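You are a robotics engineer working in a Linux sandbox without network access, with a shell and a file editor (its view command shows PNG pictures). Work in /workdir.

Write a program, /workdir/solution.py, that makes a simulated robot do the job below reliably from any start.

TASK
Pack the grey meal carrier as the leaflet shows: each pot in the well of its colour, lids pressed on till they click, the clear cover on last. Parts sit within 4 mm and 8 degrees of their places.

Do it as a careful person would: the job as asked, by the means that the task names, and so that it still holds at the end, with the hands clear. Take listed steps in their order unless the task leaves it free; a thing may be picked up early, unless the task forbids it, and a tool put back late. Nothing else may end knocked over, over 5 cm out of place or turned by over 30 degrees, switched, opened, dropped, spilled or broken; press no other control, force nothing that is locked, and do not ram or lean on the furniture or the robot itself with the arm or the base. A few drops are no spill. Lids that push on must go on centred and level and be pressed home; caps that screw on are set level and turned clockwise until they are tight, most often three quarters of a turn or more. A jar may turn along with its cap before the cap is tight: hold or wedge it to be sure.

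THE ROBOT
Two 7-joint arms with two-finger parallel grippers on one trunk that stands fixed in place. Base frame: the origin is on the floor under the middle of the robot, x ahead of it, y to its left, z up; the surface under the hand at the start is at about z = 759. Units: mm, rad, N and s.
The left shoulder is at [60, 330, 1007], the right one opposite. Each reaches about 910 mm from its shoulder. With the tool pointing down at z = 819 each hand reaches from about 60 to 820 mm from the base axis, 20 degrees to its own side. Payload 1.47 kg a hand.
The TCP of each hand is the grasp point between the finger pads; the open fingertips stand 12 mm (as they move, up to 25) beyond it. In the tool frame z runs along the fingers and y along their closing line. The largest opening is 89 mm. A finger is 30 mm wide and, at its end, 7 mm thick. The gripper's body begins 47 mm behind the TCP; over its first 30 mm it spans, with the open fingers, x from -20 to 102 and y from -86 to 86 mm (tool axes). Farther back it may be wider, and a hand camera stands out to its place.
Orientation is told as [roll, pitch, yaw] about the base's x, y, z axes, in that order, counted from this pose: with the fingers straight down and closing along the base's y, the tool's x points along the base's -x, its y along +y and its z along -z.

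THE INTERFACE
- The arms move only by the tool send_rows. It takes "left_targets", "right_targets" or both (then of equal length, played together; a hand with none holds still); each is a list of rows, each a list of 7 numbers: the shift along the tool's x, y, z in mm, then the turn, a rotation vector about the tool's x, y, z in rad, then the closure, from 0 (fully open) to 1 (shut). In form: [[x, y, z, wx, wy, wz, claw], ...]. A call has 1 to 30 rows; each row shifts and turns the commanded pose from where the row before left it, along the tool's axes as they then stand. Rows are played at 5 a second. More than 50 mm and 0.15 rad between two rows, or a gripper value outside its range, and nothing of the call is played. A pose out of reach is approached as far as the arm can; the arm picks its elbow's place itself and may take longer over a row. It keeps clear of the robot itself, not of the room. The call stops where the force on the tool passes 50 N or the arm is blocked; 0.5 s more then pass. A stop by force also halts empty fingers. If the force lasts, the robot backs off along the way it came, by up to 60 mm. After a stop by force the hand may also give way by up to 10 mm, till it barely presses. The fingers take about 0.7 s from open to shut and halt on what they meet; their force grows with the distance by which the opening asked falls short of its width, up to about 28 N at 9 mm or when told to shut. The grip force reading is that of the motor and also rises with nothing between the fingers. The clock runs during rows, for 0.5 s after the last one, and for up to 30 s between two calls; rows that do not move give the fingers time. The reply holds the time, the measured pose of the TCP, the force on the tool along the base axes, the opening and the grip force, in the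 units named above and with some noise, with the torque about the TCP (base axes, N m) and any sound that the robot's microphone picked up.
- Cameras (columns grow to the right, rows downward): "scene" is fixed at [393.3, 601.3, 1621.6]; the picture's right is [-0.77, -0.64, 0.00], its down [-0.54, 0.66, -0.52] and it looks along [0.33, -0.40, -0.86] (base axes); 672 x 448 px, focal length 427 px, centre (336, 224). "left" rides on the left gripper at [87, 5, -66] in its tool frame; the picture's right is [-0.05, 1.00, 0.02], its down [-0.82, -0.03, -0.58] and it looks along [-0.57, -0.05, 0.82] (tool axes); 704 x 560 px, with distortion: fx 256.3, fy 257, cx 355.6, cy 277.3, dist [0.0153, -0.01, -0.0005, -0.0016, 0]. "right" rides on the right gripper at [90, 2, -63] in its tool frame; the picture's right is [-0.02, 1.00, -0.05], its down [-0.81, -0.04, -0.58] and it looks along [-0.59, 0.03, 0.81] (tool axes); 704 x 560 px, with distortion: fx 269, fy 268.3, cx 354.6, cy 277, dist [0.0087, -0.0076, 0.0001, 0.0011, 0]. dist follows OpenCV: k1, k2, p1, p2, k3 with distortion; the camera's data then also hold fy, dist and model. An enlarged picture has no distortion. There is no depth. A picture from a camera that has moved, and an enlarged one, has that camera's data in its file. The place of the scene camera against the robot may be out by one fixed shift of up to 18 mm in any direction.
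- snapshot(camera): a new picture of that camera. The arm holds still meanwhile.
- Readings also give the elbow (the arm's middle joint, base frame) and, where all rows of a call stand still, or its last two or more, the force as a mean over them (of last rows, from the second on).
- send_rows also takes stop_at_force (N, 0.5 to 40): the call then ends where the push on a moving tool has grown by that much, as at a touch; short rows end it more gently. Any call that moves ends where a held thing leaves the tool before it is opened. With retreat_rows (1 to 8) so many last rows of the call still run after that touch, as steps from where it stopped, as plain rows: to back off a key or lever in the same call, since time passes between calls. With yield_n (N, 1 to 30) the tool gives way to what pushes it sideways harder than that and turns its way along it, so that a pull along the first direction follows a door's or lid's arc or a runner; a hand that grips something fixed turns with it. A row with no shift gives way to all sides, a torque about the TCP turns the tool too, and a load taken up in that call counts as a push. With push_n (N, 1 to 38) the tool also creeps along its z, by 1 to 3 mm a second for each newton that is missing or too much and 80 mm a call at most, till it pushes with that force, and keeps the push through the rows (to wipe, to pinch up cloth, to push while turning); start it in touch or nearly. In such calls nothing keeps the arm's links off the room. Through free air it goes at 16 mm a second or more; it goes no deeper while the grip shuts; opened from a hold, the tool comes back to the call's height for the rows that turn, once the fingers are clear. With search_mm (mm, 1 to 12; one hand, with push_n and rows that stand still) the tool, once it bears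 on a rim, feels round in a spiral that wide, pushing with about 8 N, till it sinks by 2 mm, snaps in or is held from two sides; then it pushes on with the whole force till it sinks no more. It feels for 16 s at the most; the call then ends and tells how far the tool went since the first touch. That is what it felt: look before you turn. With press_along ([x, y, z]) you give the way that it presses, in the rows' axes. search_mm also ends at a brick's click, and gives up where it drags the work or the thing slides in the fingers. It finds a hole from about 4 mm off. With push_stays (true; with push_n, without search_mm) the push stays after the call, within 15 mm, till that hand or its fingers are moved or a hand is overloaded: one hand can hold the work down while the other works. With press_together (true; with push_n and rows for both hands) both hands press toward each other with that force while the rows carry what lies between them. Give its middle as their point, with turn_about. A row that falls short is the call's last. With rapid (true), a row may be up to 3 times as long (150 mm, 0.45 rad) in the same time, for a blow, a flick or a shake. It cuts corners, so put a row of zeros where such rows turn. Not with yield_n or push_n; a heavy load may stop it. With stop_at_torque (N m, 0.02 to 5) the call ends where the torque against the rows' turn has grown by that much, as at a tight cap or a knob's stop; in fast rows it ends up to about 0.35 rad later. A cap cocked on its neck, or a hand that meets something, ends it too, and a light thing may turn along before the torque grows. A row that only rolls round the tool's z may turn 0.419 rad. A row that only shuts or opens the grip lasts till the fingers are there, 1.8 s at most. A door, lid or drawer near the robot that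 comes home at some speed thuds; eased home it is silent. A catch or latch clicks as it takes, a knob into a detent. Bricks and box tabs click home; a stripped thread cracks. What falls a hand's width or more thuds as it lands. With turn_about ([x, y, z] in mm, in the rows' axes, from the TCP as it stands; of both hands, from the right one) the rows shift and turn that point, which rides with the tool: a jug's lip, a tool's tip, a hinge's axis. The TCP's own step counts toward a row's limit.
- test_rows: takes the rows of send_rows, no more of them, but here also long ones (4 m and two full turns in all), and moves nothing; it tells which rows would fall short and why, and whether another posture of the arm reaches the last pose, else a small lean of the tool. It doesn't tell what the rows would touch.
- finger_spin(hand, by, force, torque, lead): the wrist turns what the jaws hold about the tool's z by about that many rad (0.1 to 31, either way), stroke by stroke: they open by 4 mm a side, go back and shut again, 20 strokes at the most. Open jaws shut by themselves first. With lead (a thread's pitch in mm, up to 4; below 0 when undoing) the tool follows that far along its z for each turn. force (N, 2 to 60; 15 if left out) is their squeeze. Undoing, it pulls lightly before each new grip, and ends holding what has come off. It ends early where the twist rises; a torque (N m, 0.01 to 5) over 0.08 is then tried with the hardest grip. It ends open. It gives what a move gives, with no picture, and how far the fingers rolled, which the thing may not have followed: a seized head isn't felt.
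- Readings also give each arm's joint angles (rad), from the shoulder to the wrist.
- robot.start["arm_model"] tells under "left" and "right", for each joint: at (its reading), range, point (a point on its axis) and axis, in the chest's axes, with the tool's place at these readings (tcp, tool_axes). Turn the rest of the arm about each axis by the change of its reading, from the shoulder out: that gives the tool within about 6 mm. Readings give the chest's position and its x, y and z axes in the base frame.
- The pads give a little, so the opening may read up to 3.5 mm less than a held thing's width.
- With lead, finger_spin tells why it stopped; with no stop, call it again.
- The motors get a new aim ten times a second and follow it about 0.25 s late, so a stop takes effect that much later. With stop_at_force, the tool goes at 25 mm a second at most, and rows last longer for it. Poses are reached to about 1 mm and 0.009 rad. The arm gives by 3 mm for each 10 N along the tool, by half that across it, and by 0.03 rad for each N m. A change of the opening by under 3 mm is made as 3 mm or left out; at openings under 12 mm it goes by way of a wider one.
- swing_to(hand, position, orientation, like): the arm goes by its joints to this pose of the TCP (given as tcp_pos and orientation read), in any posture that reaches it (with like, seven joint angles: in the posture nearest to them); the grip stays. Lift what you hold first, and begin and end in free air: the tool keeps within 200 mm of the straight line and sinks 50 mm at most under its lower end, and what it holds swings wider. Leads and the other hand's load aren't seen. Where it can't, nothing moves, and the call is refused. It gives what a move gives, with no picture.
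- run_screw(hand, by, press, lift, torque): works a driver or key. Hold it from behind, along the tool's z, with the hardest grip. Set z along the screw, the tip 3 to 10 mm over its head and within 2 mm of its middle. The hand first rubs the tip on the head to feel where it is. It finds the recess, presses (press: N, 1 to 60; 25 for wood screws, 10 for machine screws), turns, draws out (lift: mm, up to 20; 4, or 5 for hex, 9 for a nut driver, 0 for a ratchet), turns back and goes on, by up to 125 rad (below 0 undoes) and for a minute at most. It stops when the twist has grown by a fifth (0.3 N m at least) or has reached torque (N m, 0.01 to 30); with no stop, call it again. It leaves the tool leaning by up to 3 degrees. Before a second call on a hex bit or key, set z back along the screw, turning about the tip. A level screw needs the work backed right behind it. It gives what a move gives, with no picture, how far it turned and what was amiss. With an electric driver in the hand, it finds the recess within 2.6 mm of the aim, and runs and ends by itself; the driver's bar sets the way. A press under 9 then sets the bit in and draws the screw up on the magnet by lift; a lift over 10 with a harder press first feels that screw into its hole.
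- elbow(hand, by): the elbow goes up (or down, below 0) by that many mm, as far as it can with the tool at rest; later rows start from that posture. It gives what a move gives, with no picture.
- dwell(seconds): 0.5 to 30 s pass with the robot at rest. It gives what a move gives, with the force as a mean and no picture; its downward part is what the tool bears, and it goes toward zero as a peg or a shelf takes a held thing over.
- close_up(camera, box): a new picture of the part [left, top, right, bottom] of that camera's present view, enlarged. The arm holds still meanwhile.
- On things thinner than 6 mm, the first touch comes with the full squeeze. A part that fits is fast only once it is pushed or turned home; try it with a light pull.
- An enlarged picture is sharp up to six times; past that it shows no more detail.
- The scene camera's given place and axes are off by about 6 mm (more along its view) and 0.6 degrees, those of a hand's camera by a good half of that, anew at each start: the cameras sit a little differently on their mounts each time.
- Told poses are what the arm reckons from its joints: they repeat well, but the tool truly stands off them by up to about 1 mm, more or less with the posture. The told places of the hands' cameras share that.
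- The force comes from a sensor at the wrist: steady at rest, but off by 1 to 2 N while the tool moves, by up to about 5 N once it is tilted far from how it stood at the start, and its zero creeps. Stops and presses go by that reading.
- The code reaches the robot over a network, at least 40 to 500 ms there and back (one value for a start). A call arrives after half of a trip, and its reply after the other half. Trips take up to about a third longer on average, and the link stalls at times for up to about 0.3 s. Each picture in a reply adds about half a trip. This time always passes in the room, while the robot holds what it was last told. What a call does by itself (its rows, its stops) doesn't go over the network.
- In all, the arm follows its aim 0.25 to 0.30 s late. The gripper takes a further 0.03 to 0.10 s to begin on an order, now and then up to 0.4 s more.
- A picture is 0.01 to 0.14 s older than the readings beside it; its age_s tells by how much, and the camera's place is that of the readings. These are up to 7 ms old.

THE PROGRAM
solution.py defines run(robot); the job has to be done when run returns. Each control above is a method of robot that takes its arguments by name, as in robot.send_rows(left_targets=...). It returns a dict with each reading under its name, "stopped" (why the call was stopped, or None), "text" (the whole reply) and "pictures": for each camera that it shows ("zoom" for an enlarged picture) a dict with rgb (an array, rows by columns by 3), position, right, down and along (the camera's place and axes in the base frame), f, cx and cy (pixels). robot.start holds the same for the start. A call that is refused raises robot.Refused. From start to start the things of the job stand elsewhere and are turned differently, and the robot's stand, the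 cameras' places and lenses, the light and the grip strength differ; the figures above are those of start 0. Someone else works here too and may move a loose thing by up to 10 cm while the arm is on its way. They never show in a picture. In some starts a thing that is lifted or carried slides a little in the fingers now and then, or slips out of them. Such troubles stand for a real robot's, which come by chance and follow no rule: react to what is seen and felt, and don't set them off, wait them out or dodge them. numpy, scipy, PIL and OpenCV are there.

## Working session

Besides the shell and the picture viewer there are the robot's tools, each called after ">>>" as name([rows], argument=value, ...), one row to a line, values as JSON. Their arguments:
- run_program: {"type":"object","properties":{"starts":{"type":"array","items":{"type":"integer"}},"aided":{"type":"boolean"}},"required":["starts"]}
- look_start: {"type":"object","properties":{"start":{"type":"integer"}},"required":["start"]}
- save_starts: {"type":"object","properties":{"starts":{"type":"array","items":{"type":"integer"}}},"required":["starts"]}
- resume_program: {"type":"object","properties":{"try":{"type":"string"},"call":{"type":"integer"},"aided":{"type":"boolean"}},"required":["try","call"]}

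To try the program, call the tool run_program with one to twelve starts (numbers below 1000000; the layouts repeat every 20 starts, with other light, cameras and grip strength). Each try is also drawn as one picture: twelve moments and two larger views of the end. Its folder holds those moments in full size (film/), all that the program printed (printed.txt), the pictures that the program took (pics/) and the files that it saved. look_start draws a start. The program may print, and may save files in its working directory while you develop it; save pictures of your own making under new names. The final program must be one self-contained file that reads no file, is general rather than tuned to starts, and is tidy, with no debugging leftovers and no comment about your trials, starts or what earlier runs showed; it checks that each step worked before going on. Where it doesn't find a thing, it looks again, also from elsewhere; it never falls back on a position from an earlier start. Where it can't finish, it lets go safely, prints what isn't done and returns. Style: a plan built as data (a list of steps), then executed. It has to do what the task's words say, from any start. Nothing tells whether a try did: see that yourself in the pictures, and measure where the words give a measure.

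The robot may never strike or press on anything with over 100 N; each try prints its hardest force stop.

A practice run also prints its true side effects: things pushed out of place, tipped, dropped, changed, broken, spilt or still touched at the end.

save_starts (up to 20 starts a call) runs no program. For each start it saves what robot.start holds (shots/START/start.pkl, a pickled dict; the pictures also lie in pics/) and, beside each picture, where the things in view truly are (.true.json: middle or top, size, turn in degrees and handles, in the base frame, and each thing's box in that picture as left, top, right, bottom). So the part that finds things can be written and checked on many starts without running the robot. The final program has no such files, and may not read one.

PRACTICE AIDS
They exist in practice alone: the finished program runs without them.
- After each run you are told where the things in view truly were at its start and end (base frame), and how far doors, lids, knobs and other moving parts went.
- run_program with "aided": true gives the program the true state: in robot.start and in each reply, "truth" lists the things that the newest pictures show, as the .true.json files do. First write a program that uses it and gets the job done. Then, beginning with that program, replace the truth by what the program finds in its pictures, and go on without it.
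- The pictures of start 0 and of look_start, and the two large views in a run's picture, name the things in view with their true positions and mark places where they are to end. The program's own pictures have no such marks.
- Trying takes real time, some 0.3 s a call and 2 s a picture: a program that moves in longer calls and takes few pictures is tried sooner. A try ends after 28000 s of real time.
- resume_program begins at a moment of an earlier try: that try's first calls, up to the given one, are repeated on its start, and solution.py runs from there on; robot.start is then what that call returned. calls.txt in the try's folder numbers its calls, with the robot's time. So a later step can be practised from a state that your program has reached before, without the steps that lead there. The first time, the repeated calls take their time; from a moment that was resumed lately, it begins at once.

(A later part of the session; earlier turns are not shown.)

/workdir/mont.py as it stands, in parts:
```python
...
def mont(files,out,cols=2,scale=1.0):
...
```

>>> run_program(starts=[66,67,68,69,70,71,72,73,74,75], aided=false)

```text
start 66: the program ran to its end; ended at 534 s after 279 calls; force stops 0; side effects: none; picture: runs/030_start66/film.png
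truly, at the start (base frame, mm): meal carrier middle [731.0, 139.0, 779.0], turned -83.0 degrees; portion pot middle [763.0, -182.0, 788.0], turned -87.0 degrees; portion pot middle [856.0, -23.0, 788.0], turned -62.0 degrees; portion pot middle [573.0, 23.0, 788.0], turned -95.0 degrees; portion pot middle [731.0, -114.0, 788.0], turned -114.0 degrees; cold pack middle [592.0, 241.0, 790.0], turned -19.0 degrees; apple juice brick middle [613.0, 94.0, 792.0], turned 2.0 degrees; oatcake packet middle [820.0, -263.0, 786.0], turned -100.0 degrees; carrier cover middle [725.0, 401.0, 797.0], turned -7.0 degrees; portion lid middle [582.0, -133.0, 766.0], turned -119.0 degrees; portion lid middle [553.0, -234.0, 766.0], turned -98.0 degrees; portion lid middle [627.0, -52.0, 766.0], turned -93.0 degrees; portion lid middle [641.0, -199.0, 766.0], turned -103.0 degrees
truly, at the end (base frame, mm): meal carrier middle [733.0, 138.0, 779.0], turned -83.0 degrees; portion pot middle [759.0, 234.0, 799.0], turned -21.0 degrees; portion pot middle [768.0, 159.0, 799.0], turned 21.0 degrees; portion pot middle [685.0, 225.0, 799.0], turned -27.0 degrees; portion pot middle [693.0, 150.0, 799.0], turned -138.0 degrees; cold pack middle [739.0, 96.0, 802.0], turned -83.0 degrees; apple juice brick middle [779.0, 47.0, 804.0], turned 96.0 degrees; oatcake packet middle [711.0, 39.0, 797.0], turned -83.0 degrees; carrier cover middle [733.0, 139.0, 825.0], turned -84.0 degrees; portion lid middle [693.0, 150.0, 824.0], turned -129.0 degrees; portion lid middle [685.0, 225.0, 824.0], turned -62.0 degrees; portion lid middle [759.0, 234.0, 824.0], turned -87.0 degrees; portion lid middle [768.0, 159.0, 824.0], turned -95.0 degrees

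start 67: the program ran to its end; ended at 473 s after 256 calls; force stops 0; side effects: none; picture: runs/030_start67/film.png
truly, at the start (base frame, mm): meal carrier middle [712.0, 171.0, 776.0], turned -109.0 degrees; portion pot middle [870.0, -174.0, 784.0], turned -109.0 degrees; portion pot middle [535.0, 144.0, 784.0], turned -109.0 degrees; portion pot middle [543.0, 7.0, 784.0], turned -78.0 degrees; portion pot middle [866.0, -81.0, 784.0], turned -139.0 degrees; cold pack middle [591.0, 237.0, 787.0], turned -11.0 degrees; apple juice brick middle [715.0, -86.0, 789.0], turned -15.0 degrees; oatcake packet middle [733.0, -237.0, 782.0], turned -41.0 degrees; carrier cover middle [708.0, 457.0, 793.0], turned -7.0 degrees; portion lid middle [560.0, -69.0, 763.0], turned -73.0 degrees; portion lid middle [550.0, -139.0, 763.0], turned -109.0 degrees; portion lid middle [652.0, -82.0, 763.0], turned -105.0 degrees; portion lid middle [639.0, -166.0, 763.0], turned -81.0 degrees
truly, at the end (base frame, mm): meal carrier middle [712.0, 171.0, 775.0], turned -109.0 degrees; portion pot middle [777.0, 247.0, 795.0], turned -24.0 degrees; portion pot middle [754.0, 176.0, 795.0], turned -54.0 degrees; portion pot middle [707.0, 270.0, 795.0], turned -52.0 degrees; portion pot middle [682.0, 200.0, 795.0], turned -100.0 degrees; cold pack middle [699.0, 131.0, 798.0], turned -109.0 degrees; apple juice brick middle [712.0, 70.0, 800.0], turned 71.0 degrees; oatcake packet middle [649.0, 93.0, 793.0], turned -109.0 degrees; carrier cover middle [712.0, 173.0, 821.0], turned 71.0 degrees; portion lid middle [707.0, 270.0, 820.0], turned -3.0 degrees; portion lid middle [754.0, 176.0, 820.0], turned -28.0 degrees; portion lid middle [777.0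, 247.0, 820.0], turned -51.0 degrees; portion lid middle [682.0, 200.0, 820.0], turned -26.0 degrees

start 68: the program ran to its end; ended at 558 s after 276 calls; force stops 0; side effects: none; picture: runs/030_start68/film.png
truly, at the start (base frame, mm): meal carrier middle [665.0, 272.0, 774.0], turned -88.0 degrees; portion pot middle [711.0, -100.0, 782.0], turned -68.0 degrees; portion pot middle [720.0, 29.0, 782.0], turned -73.0 degrees; portion pot middle [518.0, 183.0, 782.0], turned -75.0 degrees; portion pot middle [528.0, 107.0, 782.0], turned -90.0 degrees; cold pack middle [537.0, 330.0, 785.0], turned 8.0 degrees; apple juice brick middle [870.0, -41.0, 787.0], turned 98.0 degrees; oatcake packet middle [842.0, 103.0, 781.0], turned 72.0 degrees; carrier cover middle [593.0, 552.0, 792.0], turned 12.0 degrees; portion lid middle [575.0, 29.0, 761.0], turned -75.0 degrees; portion lid middle [536.0, -87.0, 761.0], turned -83.0 degrees; portion lid middle [650.0, 25.0, 761.0], turned -83.0 degrees; portion lid middle [643.0, -53.0, 761.0], turned -92.0 degrees
truly, at the end (base frame, mm): meal carrier middle [667.0, 272.0, 774.0], turned -88.0 degrees; portion pot middle [703.0, 368.0, 794.0], turned -37.0 degrees; portion pot middle [706.0, 290.0, 794.0], turned -85.0 degrees; portion pot middle [625.0, 364.0, 794.0], turned -27.0 degrees; portion pot middle [628.0, 287.0, 794.0], turned -117.0 degrees; cold pack middle [670.0, 228.0, 797.0], turned 93.0 degrees; apple juice brick middle [707.0, 175.0, 799.0], turned 92.0 degrees; oatcake packet middle [638.0, 172.0, 792.0], turned 93.0 degrees; carrier cover middle [669.0, 272.0, 821.0], turned -88.0 degrees; portion lid middle [628.0, 287.0, 819.0], turned -87.0 degrees; portion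 lid middle [625.0, 364.0, 819.0], turned -33.0 degrees; portion lid middle [706.0, 290.0, 819.0], turned -98.0 degrees; portion lid middle [703.0, 368.0, 819.0], turned -51.0 degrees
juice into the carrier: the juice slipped from the fingers.

start 69: the program ran to its end; ended at 459 s after 275 calls; force stops 0; side effects: none; picture: runs/030_start69/film.png
truly, at the start (base frame, mm): meal carrier middle [707.0, 133.0, 770.0], turned -100.0 degrees; portion pot middle [553.0, -7.0, 779.0], turned -110.0 degrees; portion pot middle [711.0, -92.0, 779.0], turned -100.0 degrees; portion pot middle [689.0, -262.0, 779.0], turned -118.0 degrees; portion pot middle [766.0, -200.0, 779.0], turned -99.0 degrees; cold pack middle [554.0, 197.0, 781.0], turned 14.0 degrees; apple juice brick middle [855.0, -122.0, 783.0], turned 169.0 degrees; oatcake packet middle [571.0, 60.0, 777.0], turned -4.0 degrees; carrier cover middle [716.0, 405.0, 788.0], turned -11.0 degrees; portion lid middle [545.0, -118.0, 757.0], turned -62.0 degrees; portion lid middle [507.0, -225.0, 757.0], turned -95.0 degrees; portion lid middle [622.0, -107.0, 757.0], turned -93.0 degrees; portion lid middle [640.0, -202.0, 757.0], turned -80.0 degrees
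truly, at the end (base frame, mm): meal carrier middle [708.0, 133.0, 770.0], turned -100.0 degrees; portion pot middle [762.0, 218.0, 790.0], turned -46.0 degrees; portion pot middle [748.0, 143.0, 790.0], turned -139.0 degrees; portion pot middle [687.0, 231.0, 790.0], turned -92.0 degrees; portion pot middle [672.0, 157.0, 790.0], turned -64.0 degrees; cold pack middle [701.0, 89.0, 793.0], turned 81.0 degrees; apple juice brick middle [725.0, 31.0, 795.0], turned -100.0 degrees; oatcake packet middle [658.0, 41.0, 788.0], turned 81.0 degrees; carrier cover middle [709.0, 132.0, 817.0], turned -100.0 degrees; portion lid middle [687.0, 231.0, 815.0], turned -41.0 degrees; portion lid middle [762.0, 218.0, 815.0], turned -61.0 degrees; portion lid middle [748.0, 143.0, 815.0], turned -118.0 degrees; portion lid middle [672.0, 157.0, 815.0], turned -60.0 degrees
juice into the carrier: the juice slipped from the fingers.

start 70: the program ran to its end; ended at 483 s after 257 calls; force stops 0; side effects: none; picture: runs/030_start70/film.png
truly, at the start (base frame, mm): meal carrier middle [680.0, 210.0, 786.0], turned -94.0 degrees; portion pot middle [722.0, 10.0, 794.0], turned -96.0 degrees; portion pot middle [883.0, -88.0, 794.0], turned -71.0 degrees; portion pot middle [691.0, -131.0, 794.0], turned -130.0 degrees; portion pot middle [823.0, -22.0, 794.0], turned -71.0 degrees; cold pack middle [552.0, 260.0, 797.0], turned 21.0 degrees; apple juice brick middle [541.0, 144.0, 799.0], turned 16.0 degrees; oatcake packet middle [542.0, 71.0, 792.0], turned 8.0 degrees; carrier cover middle [627.0, 498.0, 803.0], turned 12.0 degrees; portion lid middle [532.0, -35.0, 773.0], turned -105.0 degrees; portion lid middle [592.0, -149.0, 773.0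], turned -63.0 degrees; portion lid middle [598.0, -1.0, 773.0], turned -71.0 degrees; portion lid middle [629.0, -88.0, 773.0], turned -106.0 degrees
truly, at the end (base frame, mm): meal carrier middle [682.0, 210.0, 786.0], turned -94.0 degrees; portion pot middle [726.0, 297.0, 805.0], turned -70.0 degrees; portion pot middle [721.0, 224.0, 805.0], turned -75.0 degrees; portion pot middle [652.0, 302.0, 805.0], turned -104.0 degrees; portion pot middle [646.0, 230.0, 805.0], turned -15.0 degrees; cold pack middle [680.0, 167.0, 808.0], turned 86.0 degrees; apple juice brick middle [709.0, 112.0, 810.0], turned 86.0 degrees; oatcake packet middle [642.0, 118.0, 803.0], turned 86.0 degrees; carrier cover middle [682.0, 210.0, 831.0], turned -94.0 degrees; portion lid middle [652.0, 302.0, 830.0], turned -49.0 degrees; portion lid middle [726.0, 297.0, 830.0], turned 38.0 degrees; portion lid middle [646.0, 230.0, 830.0], turned -88.0 degrees; portion lid middle [721.0, 223.0, 830.0], turned -36.0 degrees

start 71: the program ran to its end; ended at 510 s after 263 calls; force stops 0; side effects: none; picture: runs/030_start71/film.png
truly, at the start (base frame, mm): meal carrier middle [716.0, 124.0, 787.0], turned -97.0 degrees; portion pot middle [911.0, -158.0, 796.0], turned -113.0 degrees; portion pot middle [724.0, -187.0, 796.0], turned -115.0 degrees; portion pot middle [708.0, -96.0, 796.0], turned -107.0 degrees; portion pot middle [806.0, -65.0, 796.0], turned -89.0 degrees; cold pack middle [587.0, 235.0, 798.0], turned -17.0 degrees; apple juice brick middle [581.0, 83.0, 800.0], turned -12.0 degrees; oatcake packet middle [527.0, 27.0, 794.0], turned 6.0 degrees; carrier cover middle [729.0, 416.0, 805.0], turned -10.0 degrees; portion lid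 middle [558.0, -85.0, 774.0], turned -105.0 degrees; portion lid middle [545.0, -235.0, 774.0], turned -138.0 degrees; portion lid middle [636.0, -76.0, 774.0], turned -82.0 degrees; portion lid middle [621.0, -171.0, 774.0], turned -79.0 degrees
truly, at the end (base frame, mm): meal carrier middle [717.0, 123.0, 787.0], turned -97.0 degrees; portion pot middle [767.0, 211.0, 807.0], turned -77.0 degrees; portion pot middle [757.0, 135.0, 807.0], turned -124.0 degrees; portion pot middle [691.0, 222.0, 807.0], turned -85.0 degrees; portion pot middle [681.0, 145.0, 807.0], turned -36.0 degrees; cold pack middle [712.0, 79.0, 810.0], turned -97.0 degrees; apple juice brick middle [739.0, 21.0, 812.0], turned 83.0 degrees; oatcake packet middle [670.0, 30.0, 805.0], turned 83.0 degrees; carrier cover middle [717.0, 124.0, 834.0], turned -98.0 degrees; portion lid middle [757.0, 135.0, 832.0], turned -84.0 degrees; portion lid middle [691.0, 222.0, 832.0], turned -100.0 degrees; portion lid middle [767.0, 211.0, 832.0], turned -17.0 degrees; portion lid middle [681.0, 145.0, 832.0], turned -41.0 degrees

start 72: the program ran to its end; ended at 468 s after 277 calls; force stops 0; side effects: none; picture: runs/030_start72/film.png
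truly, at the start (base frame, mm): meal carrier middle [714.0, 180.0, 786.0], turned -99.0 degrees; portion pot middle [870.0, -87.0, 795.0], turned -111.0 degrees; portion pot middle [720.0, -166.0, 795.0], turned -85.0 degrees; portion pot middle [716.0, -49.0, 795.0], turned -74.0 degrees; portion pot middle [824.0, -10.0, 795.0], turned -89.0 degrees; cold pack middle [555.0, 243.0, 798.0], turned 38.0 degrees; apple juice brick middle [519.0, 150.0, 800.0], turned 6.0 degrees; oatcake packet middle [533.0, 71.0, 793.0], turned -18.0 degrees; carrier cover middle [699.0, 474.0, 805.0], turned -4.0 degrees; portion lid middle [561.0, -42.0, 773.0], turned -82.0 degrees; portion lid middle [555.0, -172.0, 773.0], turned -132.0 degrees; portion lid middle [622.0, -60.0, 773.0], turned -97.0 degrees; portion lid middle [637.0, -152.0, 773.0], turned -98.0 degrees
truly, at the end (base frame, mm): meal carrier middle [715.0, 180.0, 786.0], turned -99.0 degrees; portion pot middle [770.0, 269.0, 807.0], turned -31.0 degrees; portion pot middle [758.0, 191.0, 807.0], turned -125.0 degrees; portion pot middle [693.0, 281.0, 807.0], turned -54.0 degrees; portion pot middle [680.0, 205.0, 807.0], turned -53.0 degrees; cold pack middle [708.0, 136.0, 810.0], turned 81.0 degrees; apple juice brick middle [734.0, 75.0, 812.0], turned 81.0 degrees; oatcake packet middle [664.0, 86.0, 805.0], turned 81.0 degrees; carrier cover middle [716.0, 180.0, 835.0], turned -100.0 degrees; portion lid middle [758.0, 191.0, 833.0], turned -62.0 degrees; portion lid middle [693.0, 281.0, 833.0], turned -111.0 degrees; portion lid middle [680.0, 205.0, 833.0], turned -121.0 degrees; portion lid middle [770.0, 269.0, 833.0], turned -33.0 degrees

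start 73: the program ran to its end; ended at 534 s after 302 calls; force stops 0; side effects: none; picture: runs/030_start73/film.png
truly, at the start (base frame, mm): meal carrier middle [732.0, 134.0, 786.0], turned -98.0 degrees; portion pot middle [809.0, -91.0, 795.0], turned -85.0 degrees; portion pot middle [932.0, -210.0, 795.0], turned -107.0 degrees; portion pot middle [688.0, -209.0, 795.0], turned -112.0 degrees; portion pot middle [551.0, 15.0, 795.0], turned -91.0 degrees; cold pack middle [603.0, 220.0, 798.0], turned -7.0 degrees; apple juice brick middle [593.0, 94.0, 799.0], turned -16.0 degrees; oatcake packet middle [747.0, -60.0, 793.0], turned -119.0 degrees; carrier cover middle [715.0, 410.0, 804.0], turned 9.0 degrees; portion lid middle [588.0, -96.0, 773.0], turned -74.0 degrees; portion lid middle [554.0, -184.0, 773.0], turned -98.0 degrees; portion lid middle [668.0, -118.0, 773.0], turned -59.0 degrees; portion lid middle [633.0, -166.0, 773.0], turned -97.0 degrees
truly, at the end (base frame, mm): meal carrier middle [734.0, 133.0, 786.0], turned -98.0 degrees; portion pot middle [785.0, 219.0, 806.0], turned -18.0 degrees; portion pot middle [774.0, 144.0, 806.0], turned -112.0 degrees; portion pot middle [711.0, 230.0, 806.0], turned -100.0 degrees; portion pot middle [700.0, 155.0, 806.0], turned -127.0 degrees; cold pack middle [729.0, 90.0, 809.0], turned 82.0 degrees; apple juice brick middle [754.0, 34.0, 811.0], turned 82.0 degrees; oatcake packet middle [687.0, 43.0, 804.0], turned -98.0 degrees; carrier cover middle [735.0, 134.0, 832.0], turned -98.0 degrees; portion lid middle [711.0, 230.0, 830.0], turned -84.0 degrees; portion lid middle [700.0, 155.0, 830.0], turned -29.0 degrees; portion lid middle [774.0, 144.0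, 830.0], turned -41.0 degrees; portion lid middle [785.0, 219.0, 830.0], turned -19.0 degrees

start 74: the program ran to its end; ended at 555 s after 291 calls; force stops 0; side effects: none; picture: runs/030_start74/film.png
truly, at the start (base frame, mm): meal carrier middle [715.0, 90.0, 779.0], turned -80.0 degrees; portion pot middle [822.0, -72.0, 787.0], turned -116.0 degrees; portion pot middle [742.0, -292.0, 787.0], turned -135.0 degrees; portion pot middle [539.0, -17.0, 787.0], turned -112.0 degrees; portion pot middle [853.0, -172.0, 787.0], turned -117.0 degrees; cold pack middle [572.0, 197.0, 790.0], turned 5.0 degrees; apple juice brick middle [552.0, 57.0, 792.0], turned -7.0 degrees; oatcake packet middle [661.0, -270.0, 785.0], turned -90.0 degrees; carrier cover middle [710.0, 384.0, 796.0], turned -22.0 degrees; portion lid middle [575.0, -96.0, 766.0], turned -89.0 degrees; portion lid middle [553.0, -227.0, 766.0], turned -92.0 degrees; portion lid middle [634.0, -117.0, 766.0], turned -105.0 degrees; portion lid middle [718.0, -212.0, 766.0], turned -106.0 degrees
truly, at the end (base frame, mm): meal carrier middle [716.0, 89.0, 779.0], turned -80.0 degrees; portion pot middle [737.0, 185.0, 798.0], turned -136.0 degrees; portion pot middle [751.0, 112.0, 798.0], turned -112.0 degrees; portion pot middle [664.0, 172.0, 798.0], turned -72.0 degrees; portion pot middle [677.0, 99.0, 798.0], turned -50.0 degrees; cold pack middle [724.0, 46.0, 801.0], turned 100.0 degrees; apple juice brick middle [765.0, 0.0, 803.0], turned -80.0 degrees; oatcake packet middle [699.0, -11.0, 796.0], turned -80.0 degrees; carrier cover middle [717.0, 89.0, 824.0], turned -80.0 degrees; portion lid middle [751.0, 112.0, 823.0], turned -107.0 degrees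; portion lid middle [664.0, 172.0, 823.0], turned -68.0 degrees; portion lid middle [737.0, 185.0, 823.0], turned -112.0 degrees; portion lid middle [677.0, 99.0, 823.0], turned -67.0 degrees

start 75: the program ran to its end; ended at 857 s after 404 calls; force stops 0; side effects: none; picture: runs/030_start75/film.png
truly, at the start (base frame, mm): meal carrier middle [709.0, 152.0, 779.0], turned -94.0 degrees; portion pot middle [815.0, -230.0, 788.0], turned -145.0 degrees; portion pot middle [871.0, -109.0, 788.0], turned -90.0 degrees; portion pot middle [751.0, -127.0, 788.0], turned -137.0 degrees; portion pot middle [720.0, -207.0, 788.0], turned -68.0 degrees; cold pack middle [578.0, 233.0, 791.0], turned 20.0 degrees; apple juice brick middle [543.0, 156.0, 793.0], turned 33.0 degrees; oatcake packet middle [540.0, 40.0, 786.0], turned -21.0 degrees; carrier cover middle [691.0, 448.0, 798.0], turned -12.0 degrees; portion lid middle [581.0, -104.0, 766.0], turned -88.0 degrees; portion lid middle [583.0, -180.0, 766.0], turned -63.0 degrees; portion lid middle [647.0, -89.0, 766.0], turned -107.0 degrees; portion lid middle [645.0, -185.0, 766.0], turned -108.0 degrees
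truly, at the end (base frame, mm): meal carrier middle [710.0, 152.0, 779.0], turned -94.0 degrees; portion pot middle [756.0, 242.0, 799.0], turned -89.0 degrees; portion pot middle [751.0, 166.0, 799.0], turned -162.0 degrees; portion pot middle [679.0, 248.0, 799.0], turned -146.0 degrees; portion pot middle [673.0, 171.0, 799.0], turned -11.0 degrees; cold pack middle [708.0, 106.0, 802.0], turned 86.0 degrees; apple juice brick middle [739.0, 50.0, 804.0], turned 86.0 degrees; oatcake packet middle [669.0, 56.0, 798.0], turned -94.0 degrees; carrier cover middle [710.0, 152.0, 826.0], turned -94.0 degrees; portion lid middle [673.0, 171.0, 825.0], turned -174.0 degrees; portion lid middle [679.0, 248.0, 825.0], turned -22.0 degrees; portion lid middle [751.0, 166.0, 825.0], turned -143.0 degrees; portion lid middle [756.0, 242.0, 825.0], turned -64.0 degrees
red pot into its well: the red pot slipped from the fingers.
```

```bash
cd /workdir && ls runs/030_start75/film runs/030_start66/pics | head -30; ls runs/030_start66/pics | tail -16; cat mont.py; python -c "
from PIL import Image
import glob
for f in glob.glob('runs/030_start75/film/*')+['runs/030_start75/film.png']: print(f,Image.open(f).size) if f.endswith(('png','jpg')) else 0"
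```

```text
runs/030_start66/pics:
000_left.json
000_left.png
000_right.json
000_right.png
000_scene.json
000_scene.png
006_left.json
006_left.png
008_left.json
008_left.png
011_left.json
011_left.png
013_left.json
013_left.png
016_left.json
016_left.png
020_right.json
020_right.png
022_right.json
022_right.png
024_right.json
024_right.png
028_left.json
028_left.png
034_left.json
034_left.png
036_left.json
036_left.png
040_left.json
290_right.json
290_right.png
294_right.json
294_right.png
299_right.json
299_right.png
302_left.json
302_left.png
306_left.json
306_left.png
308_left.json
308_left.png
312_left.json
312_left.png
318_left.json
318_left.png
import sys, cv2, numpy as np
def mont(files,out,cols=2,scale=1.0):
    ims=[cv2.imread(f) if isinstance(f,str) else f for f in files]
    ims=[cv2.resize(i,None,fx=scale,fy=scale,interpolation=cv2.INTER_AREA if scale<1 else cv2.INTER_CUBIC) for i in ims]
    h=max(i.shape[0] for i in ims); w=max(i.shape[1] for i in ims)
    rows=(len(ims)+cols-1)//cols
    M=np.zeros((rows*h,cols*w,3),np.uint8)
    for k,i in enumerate(ims):
        M[(k//cols)*h:(k//cols)*h+i.shape[0],(k%cols)*w:(k%cols)*w+i.shape[1]]=i
    cv2.imwrite(out,M)
if __name__=='__main__':
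    mont(sys.argv[4:],sys.argv[1],int(sys.argv[2]),float(sys.argv[3]))
runs/030_start75/film/05_198s.png (640, 400)
runs/030_start75/film/10_709s.png (640, 400)
runs/030_start75/film/08_401s.png (640, 400)
runs/030_start75/film/04_156s.png (640, 400)
runs/030_start75/film/00_0s.png (640, 400)
runs/030_start75/film/03_123s.png (640, 400)
runs/030_start75/film/01_39s.png (640, 400)
runs/030_start75/film/06_253s.png (640, 400)
runs/030_start75/film/02_77s.png (640, 400)
runs/030_start75/film/11_857s.png (640, 400)
runs/030_start75/film/09_576s.png (640, 400)
runs/030_start75/film/07_320s.png (640, 400)
runs/030_start75/film.png (1280, 1000)
```

View /workdir/runs/030_start75/film.png

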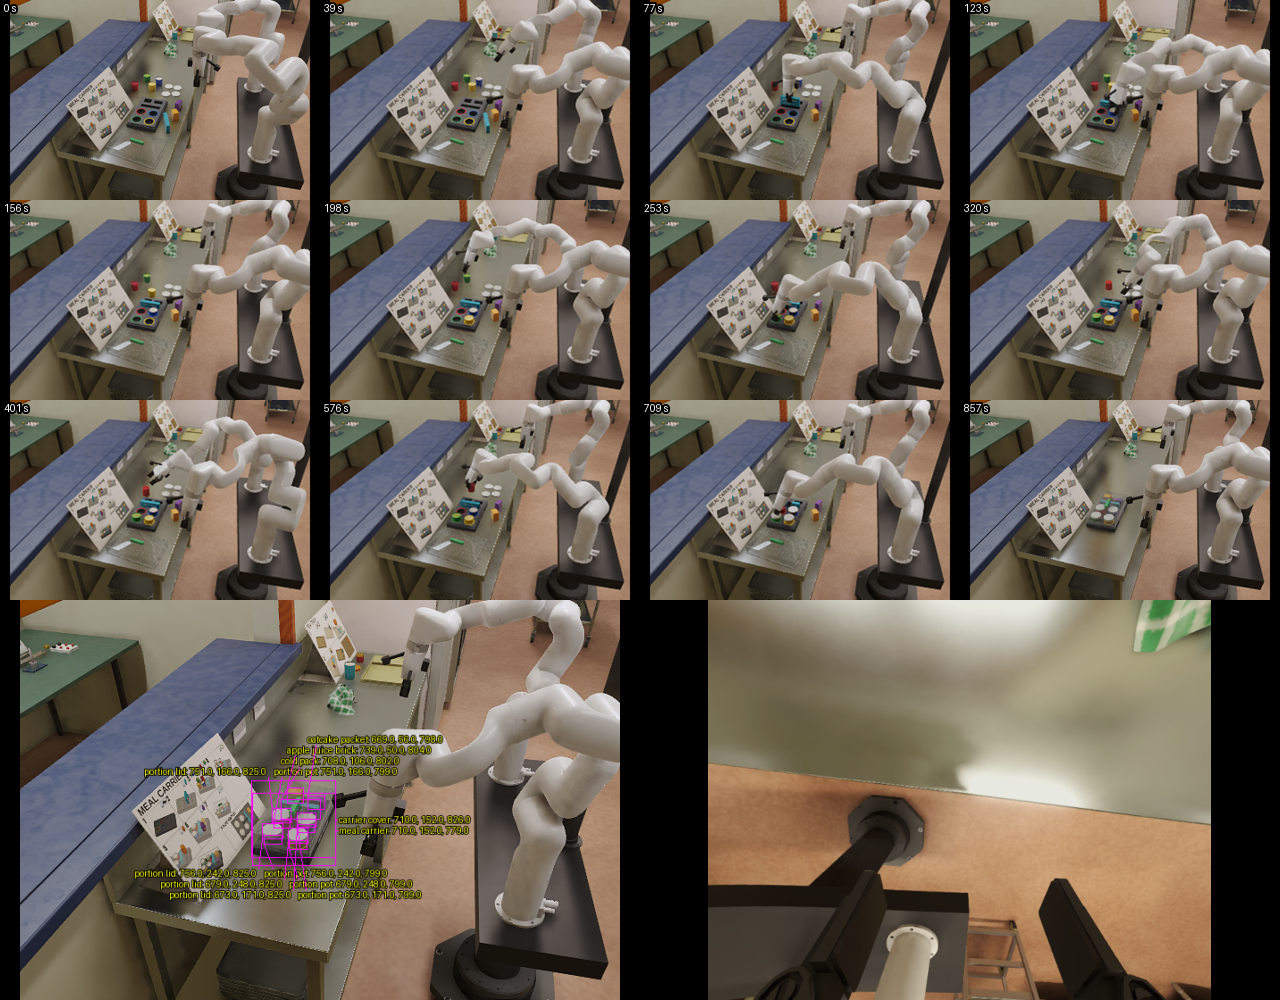

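```bash
cd /workdir && cat > ends.py <<'EOF'
import sys,glob,cv2,json,numpy as np
from mont import mont
ims=[]
for d in sorted(glob.glob(f'runs/{sys.argv[1]}_*')):
    F=[f for f in sorted(glob.glob(d+'/pics/*.png')) if '/000_' not in f]
    im=cv2.imread(F[int(sys.argv[2])])[90:490,130:600].copy(); cv2.putText(im,d.split('start')[1],(5,25),0,0.8,(0,255,255),2); ims.append(im)
mont(ims,'tmp/a.png',4,0.85)
EOF
python ends.py 030 -16; ls runs/030_start75/pics/*.png | sed 's/.*\///; s/.png//' | tr '\n' ' '
```

```text
000_left 000_right 000_scene 006_left 008_left 011_left 013_left 016_left 020_right 022_right 024_right 028_left 034_left 036_left 040_left 046_left 050_right 053_right 058_right 060_right 064_right 070_right 072_right 077_right 080_right 083_right 093_left 098_left 100_left 104_left 110_left 113_right 118_right 120_right 124_right 133_left 138_left 140_left 143_left 149_left 152_right 157_right 159_right 162_right 171_left 176_left 182_right 184_right 186_right 197_left 205_right 210_right 212_right 221_right 229_right 231_right 233_right 244_left 253_right 255_right 257_right 266_right 274_right 276_right 278_right 281_left 285_left 287_left 291_left 296_left 298_left 302_left 304_left 308_left 316_left 318_left 322_left 324_left 328_left 336_left 344_left 349_left 351_left 354_left 363_left 372_left 376_left 378_left 381_left 389_left 399_left 403_left 405_left 408_left 413_left 417_right 421_right 423_right 426_right 431_right 434_left 439_left 441_left 444_left 450_left 
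```

View /workdir/tmp/a.png

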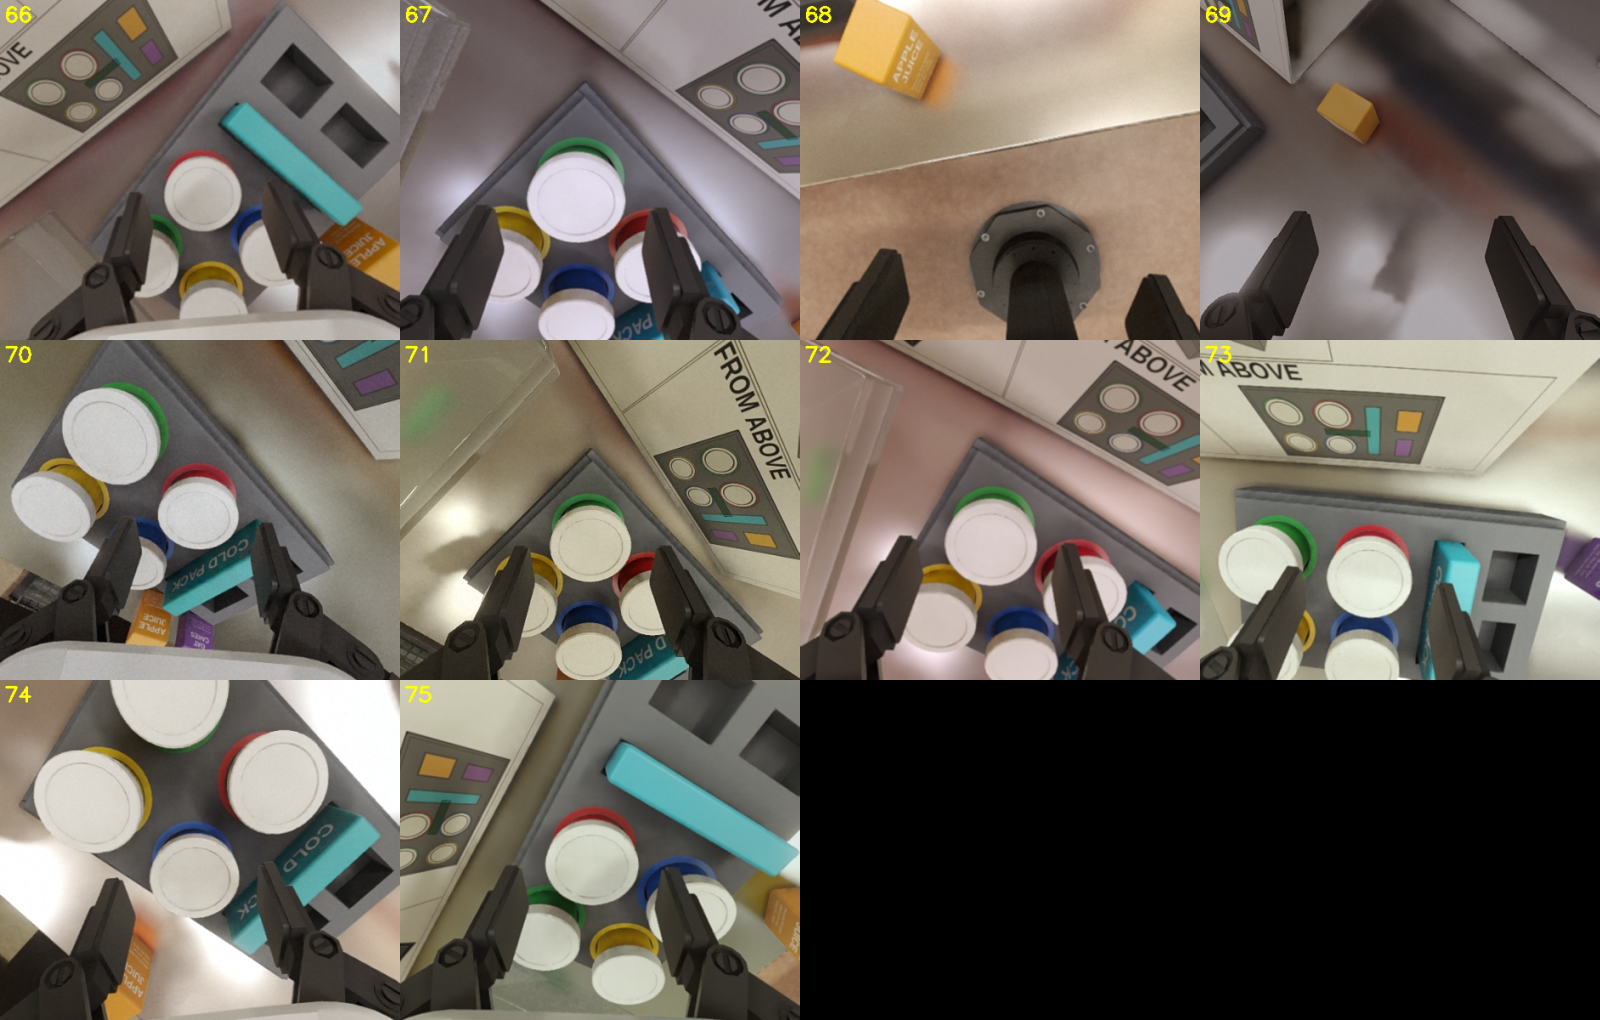

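```bash
cd /workdir && cat > pots.py <<'EOF'
import sys,glob,cv2,json,numpy as np
from mont import mont
ims=[]
def area(f):
    im=cv2.imread(f)[90:490:2,130:600:2].astype(np.float32); im*=im.mean()/np.median(im.reshape(-1,3),0)
    h,s,v=cv2.split(cv2.cvtColor(im,cv2.COLOR_BGR2HSV))
    return min(cv2.erode(((np.abs((h-c+180)%360-180)<w)&(s>0.3)&(v>50)).astype(np.uint8),np.ones((5,5))).sum() for c,w in ((222,16),(49,11),(0,18),(122,35)))
for d in sorted(glob.glob(f'runs/{sys.argv[1]}_*')):
    F=[f for f in sorted(glob.glob(d+'/pics/*.png')) if '/000_' not in f][28:]
    im=cv2.imread(max(F,key=area))[90:490,130:600].copy(); cv2.putText(im,d.split('start')[1],(5,25),0,0.8,(0,255,255),2); ims.append(im)
mont(ims,'tmp/a.png',5,0.66)
EOF
python pots.py 030; cd runs/030_start75/pics; python ../../../mont.py ../../../tmp/b.png 5 0.45 152_right.png 157_right.png 159_right.png 162_right.png 171_left.png 176_left.png 182_right.png 184_right.png 197_left.png 205_right.png 210_right.png 221_right.png 231_right.png 244_left.png 255_right.png 266_right.png 276_right.png 281_left.png 287_left.png 296_left.png
```

```text
(no output)
```

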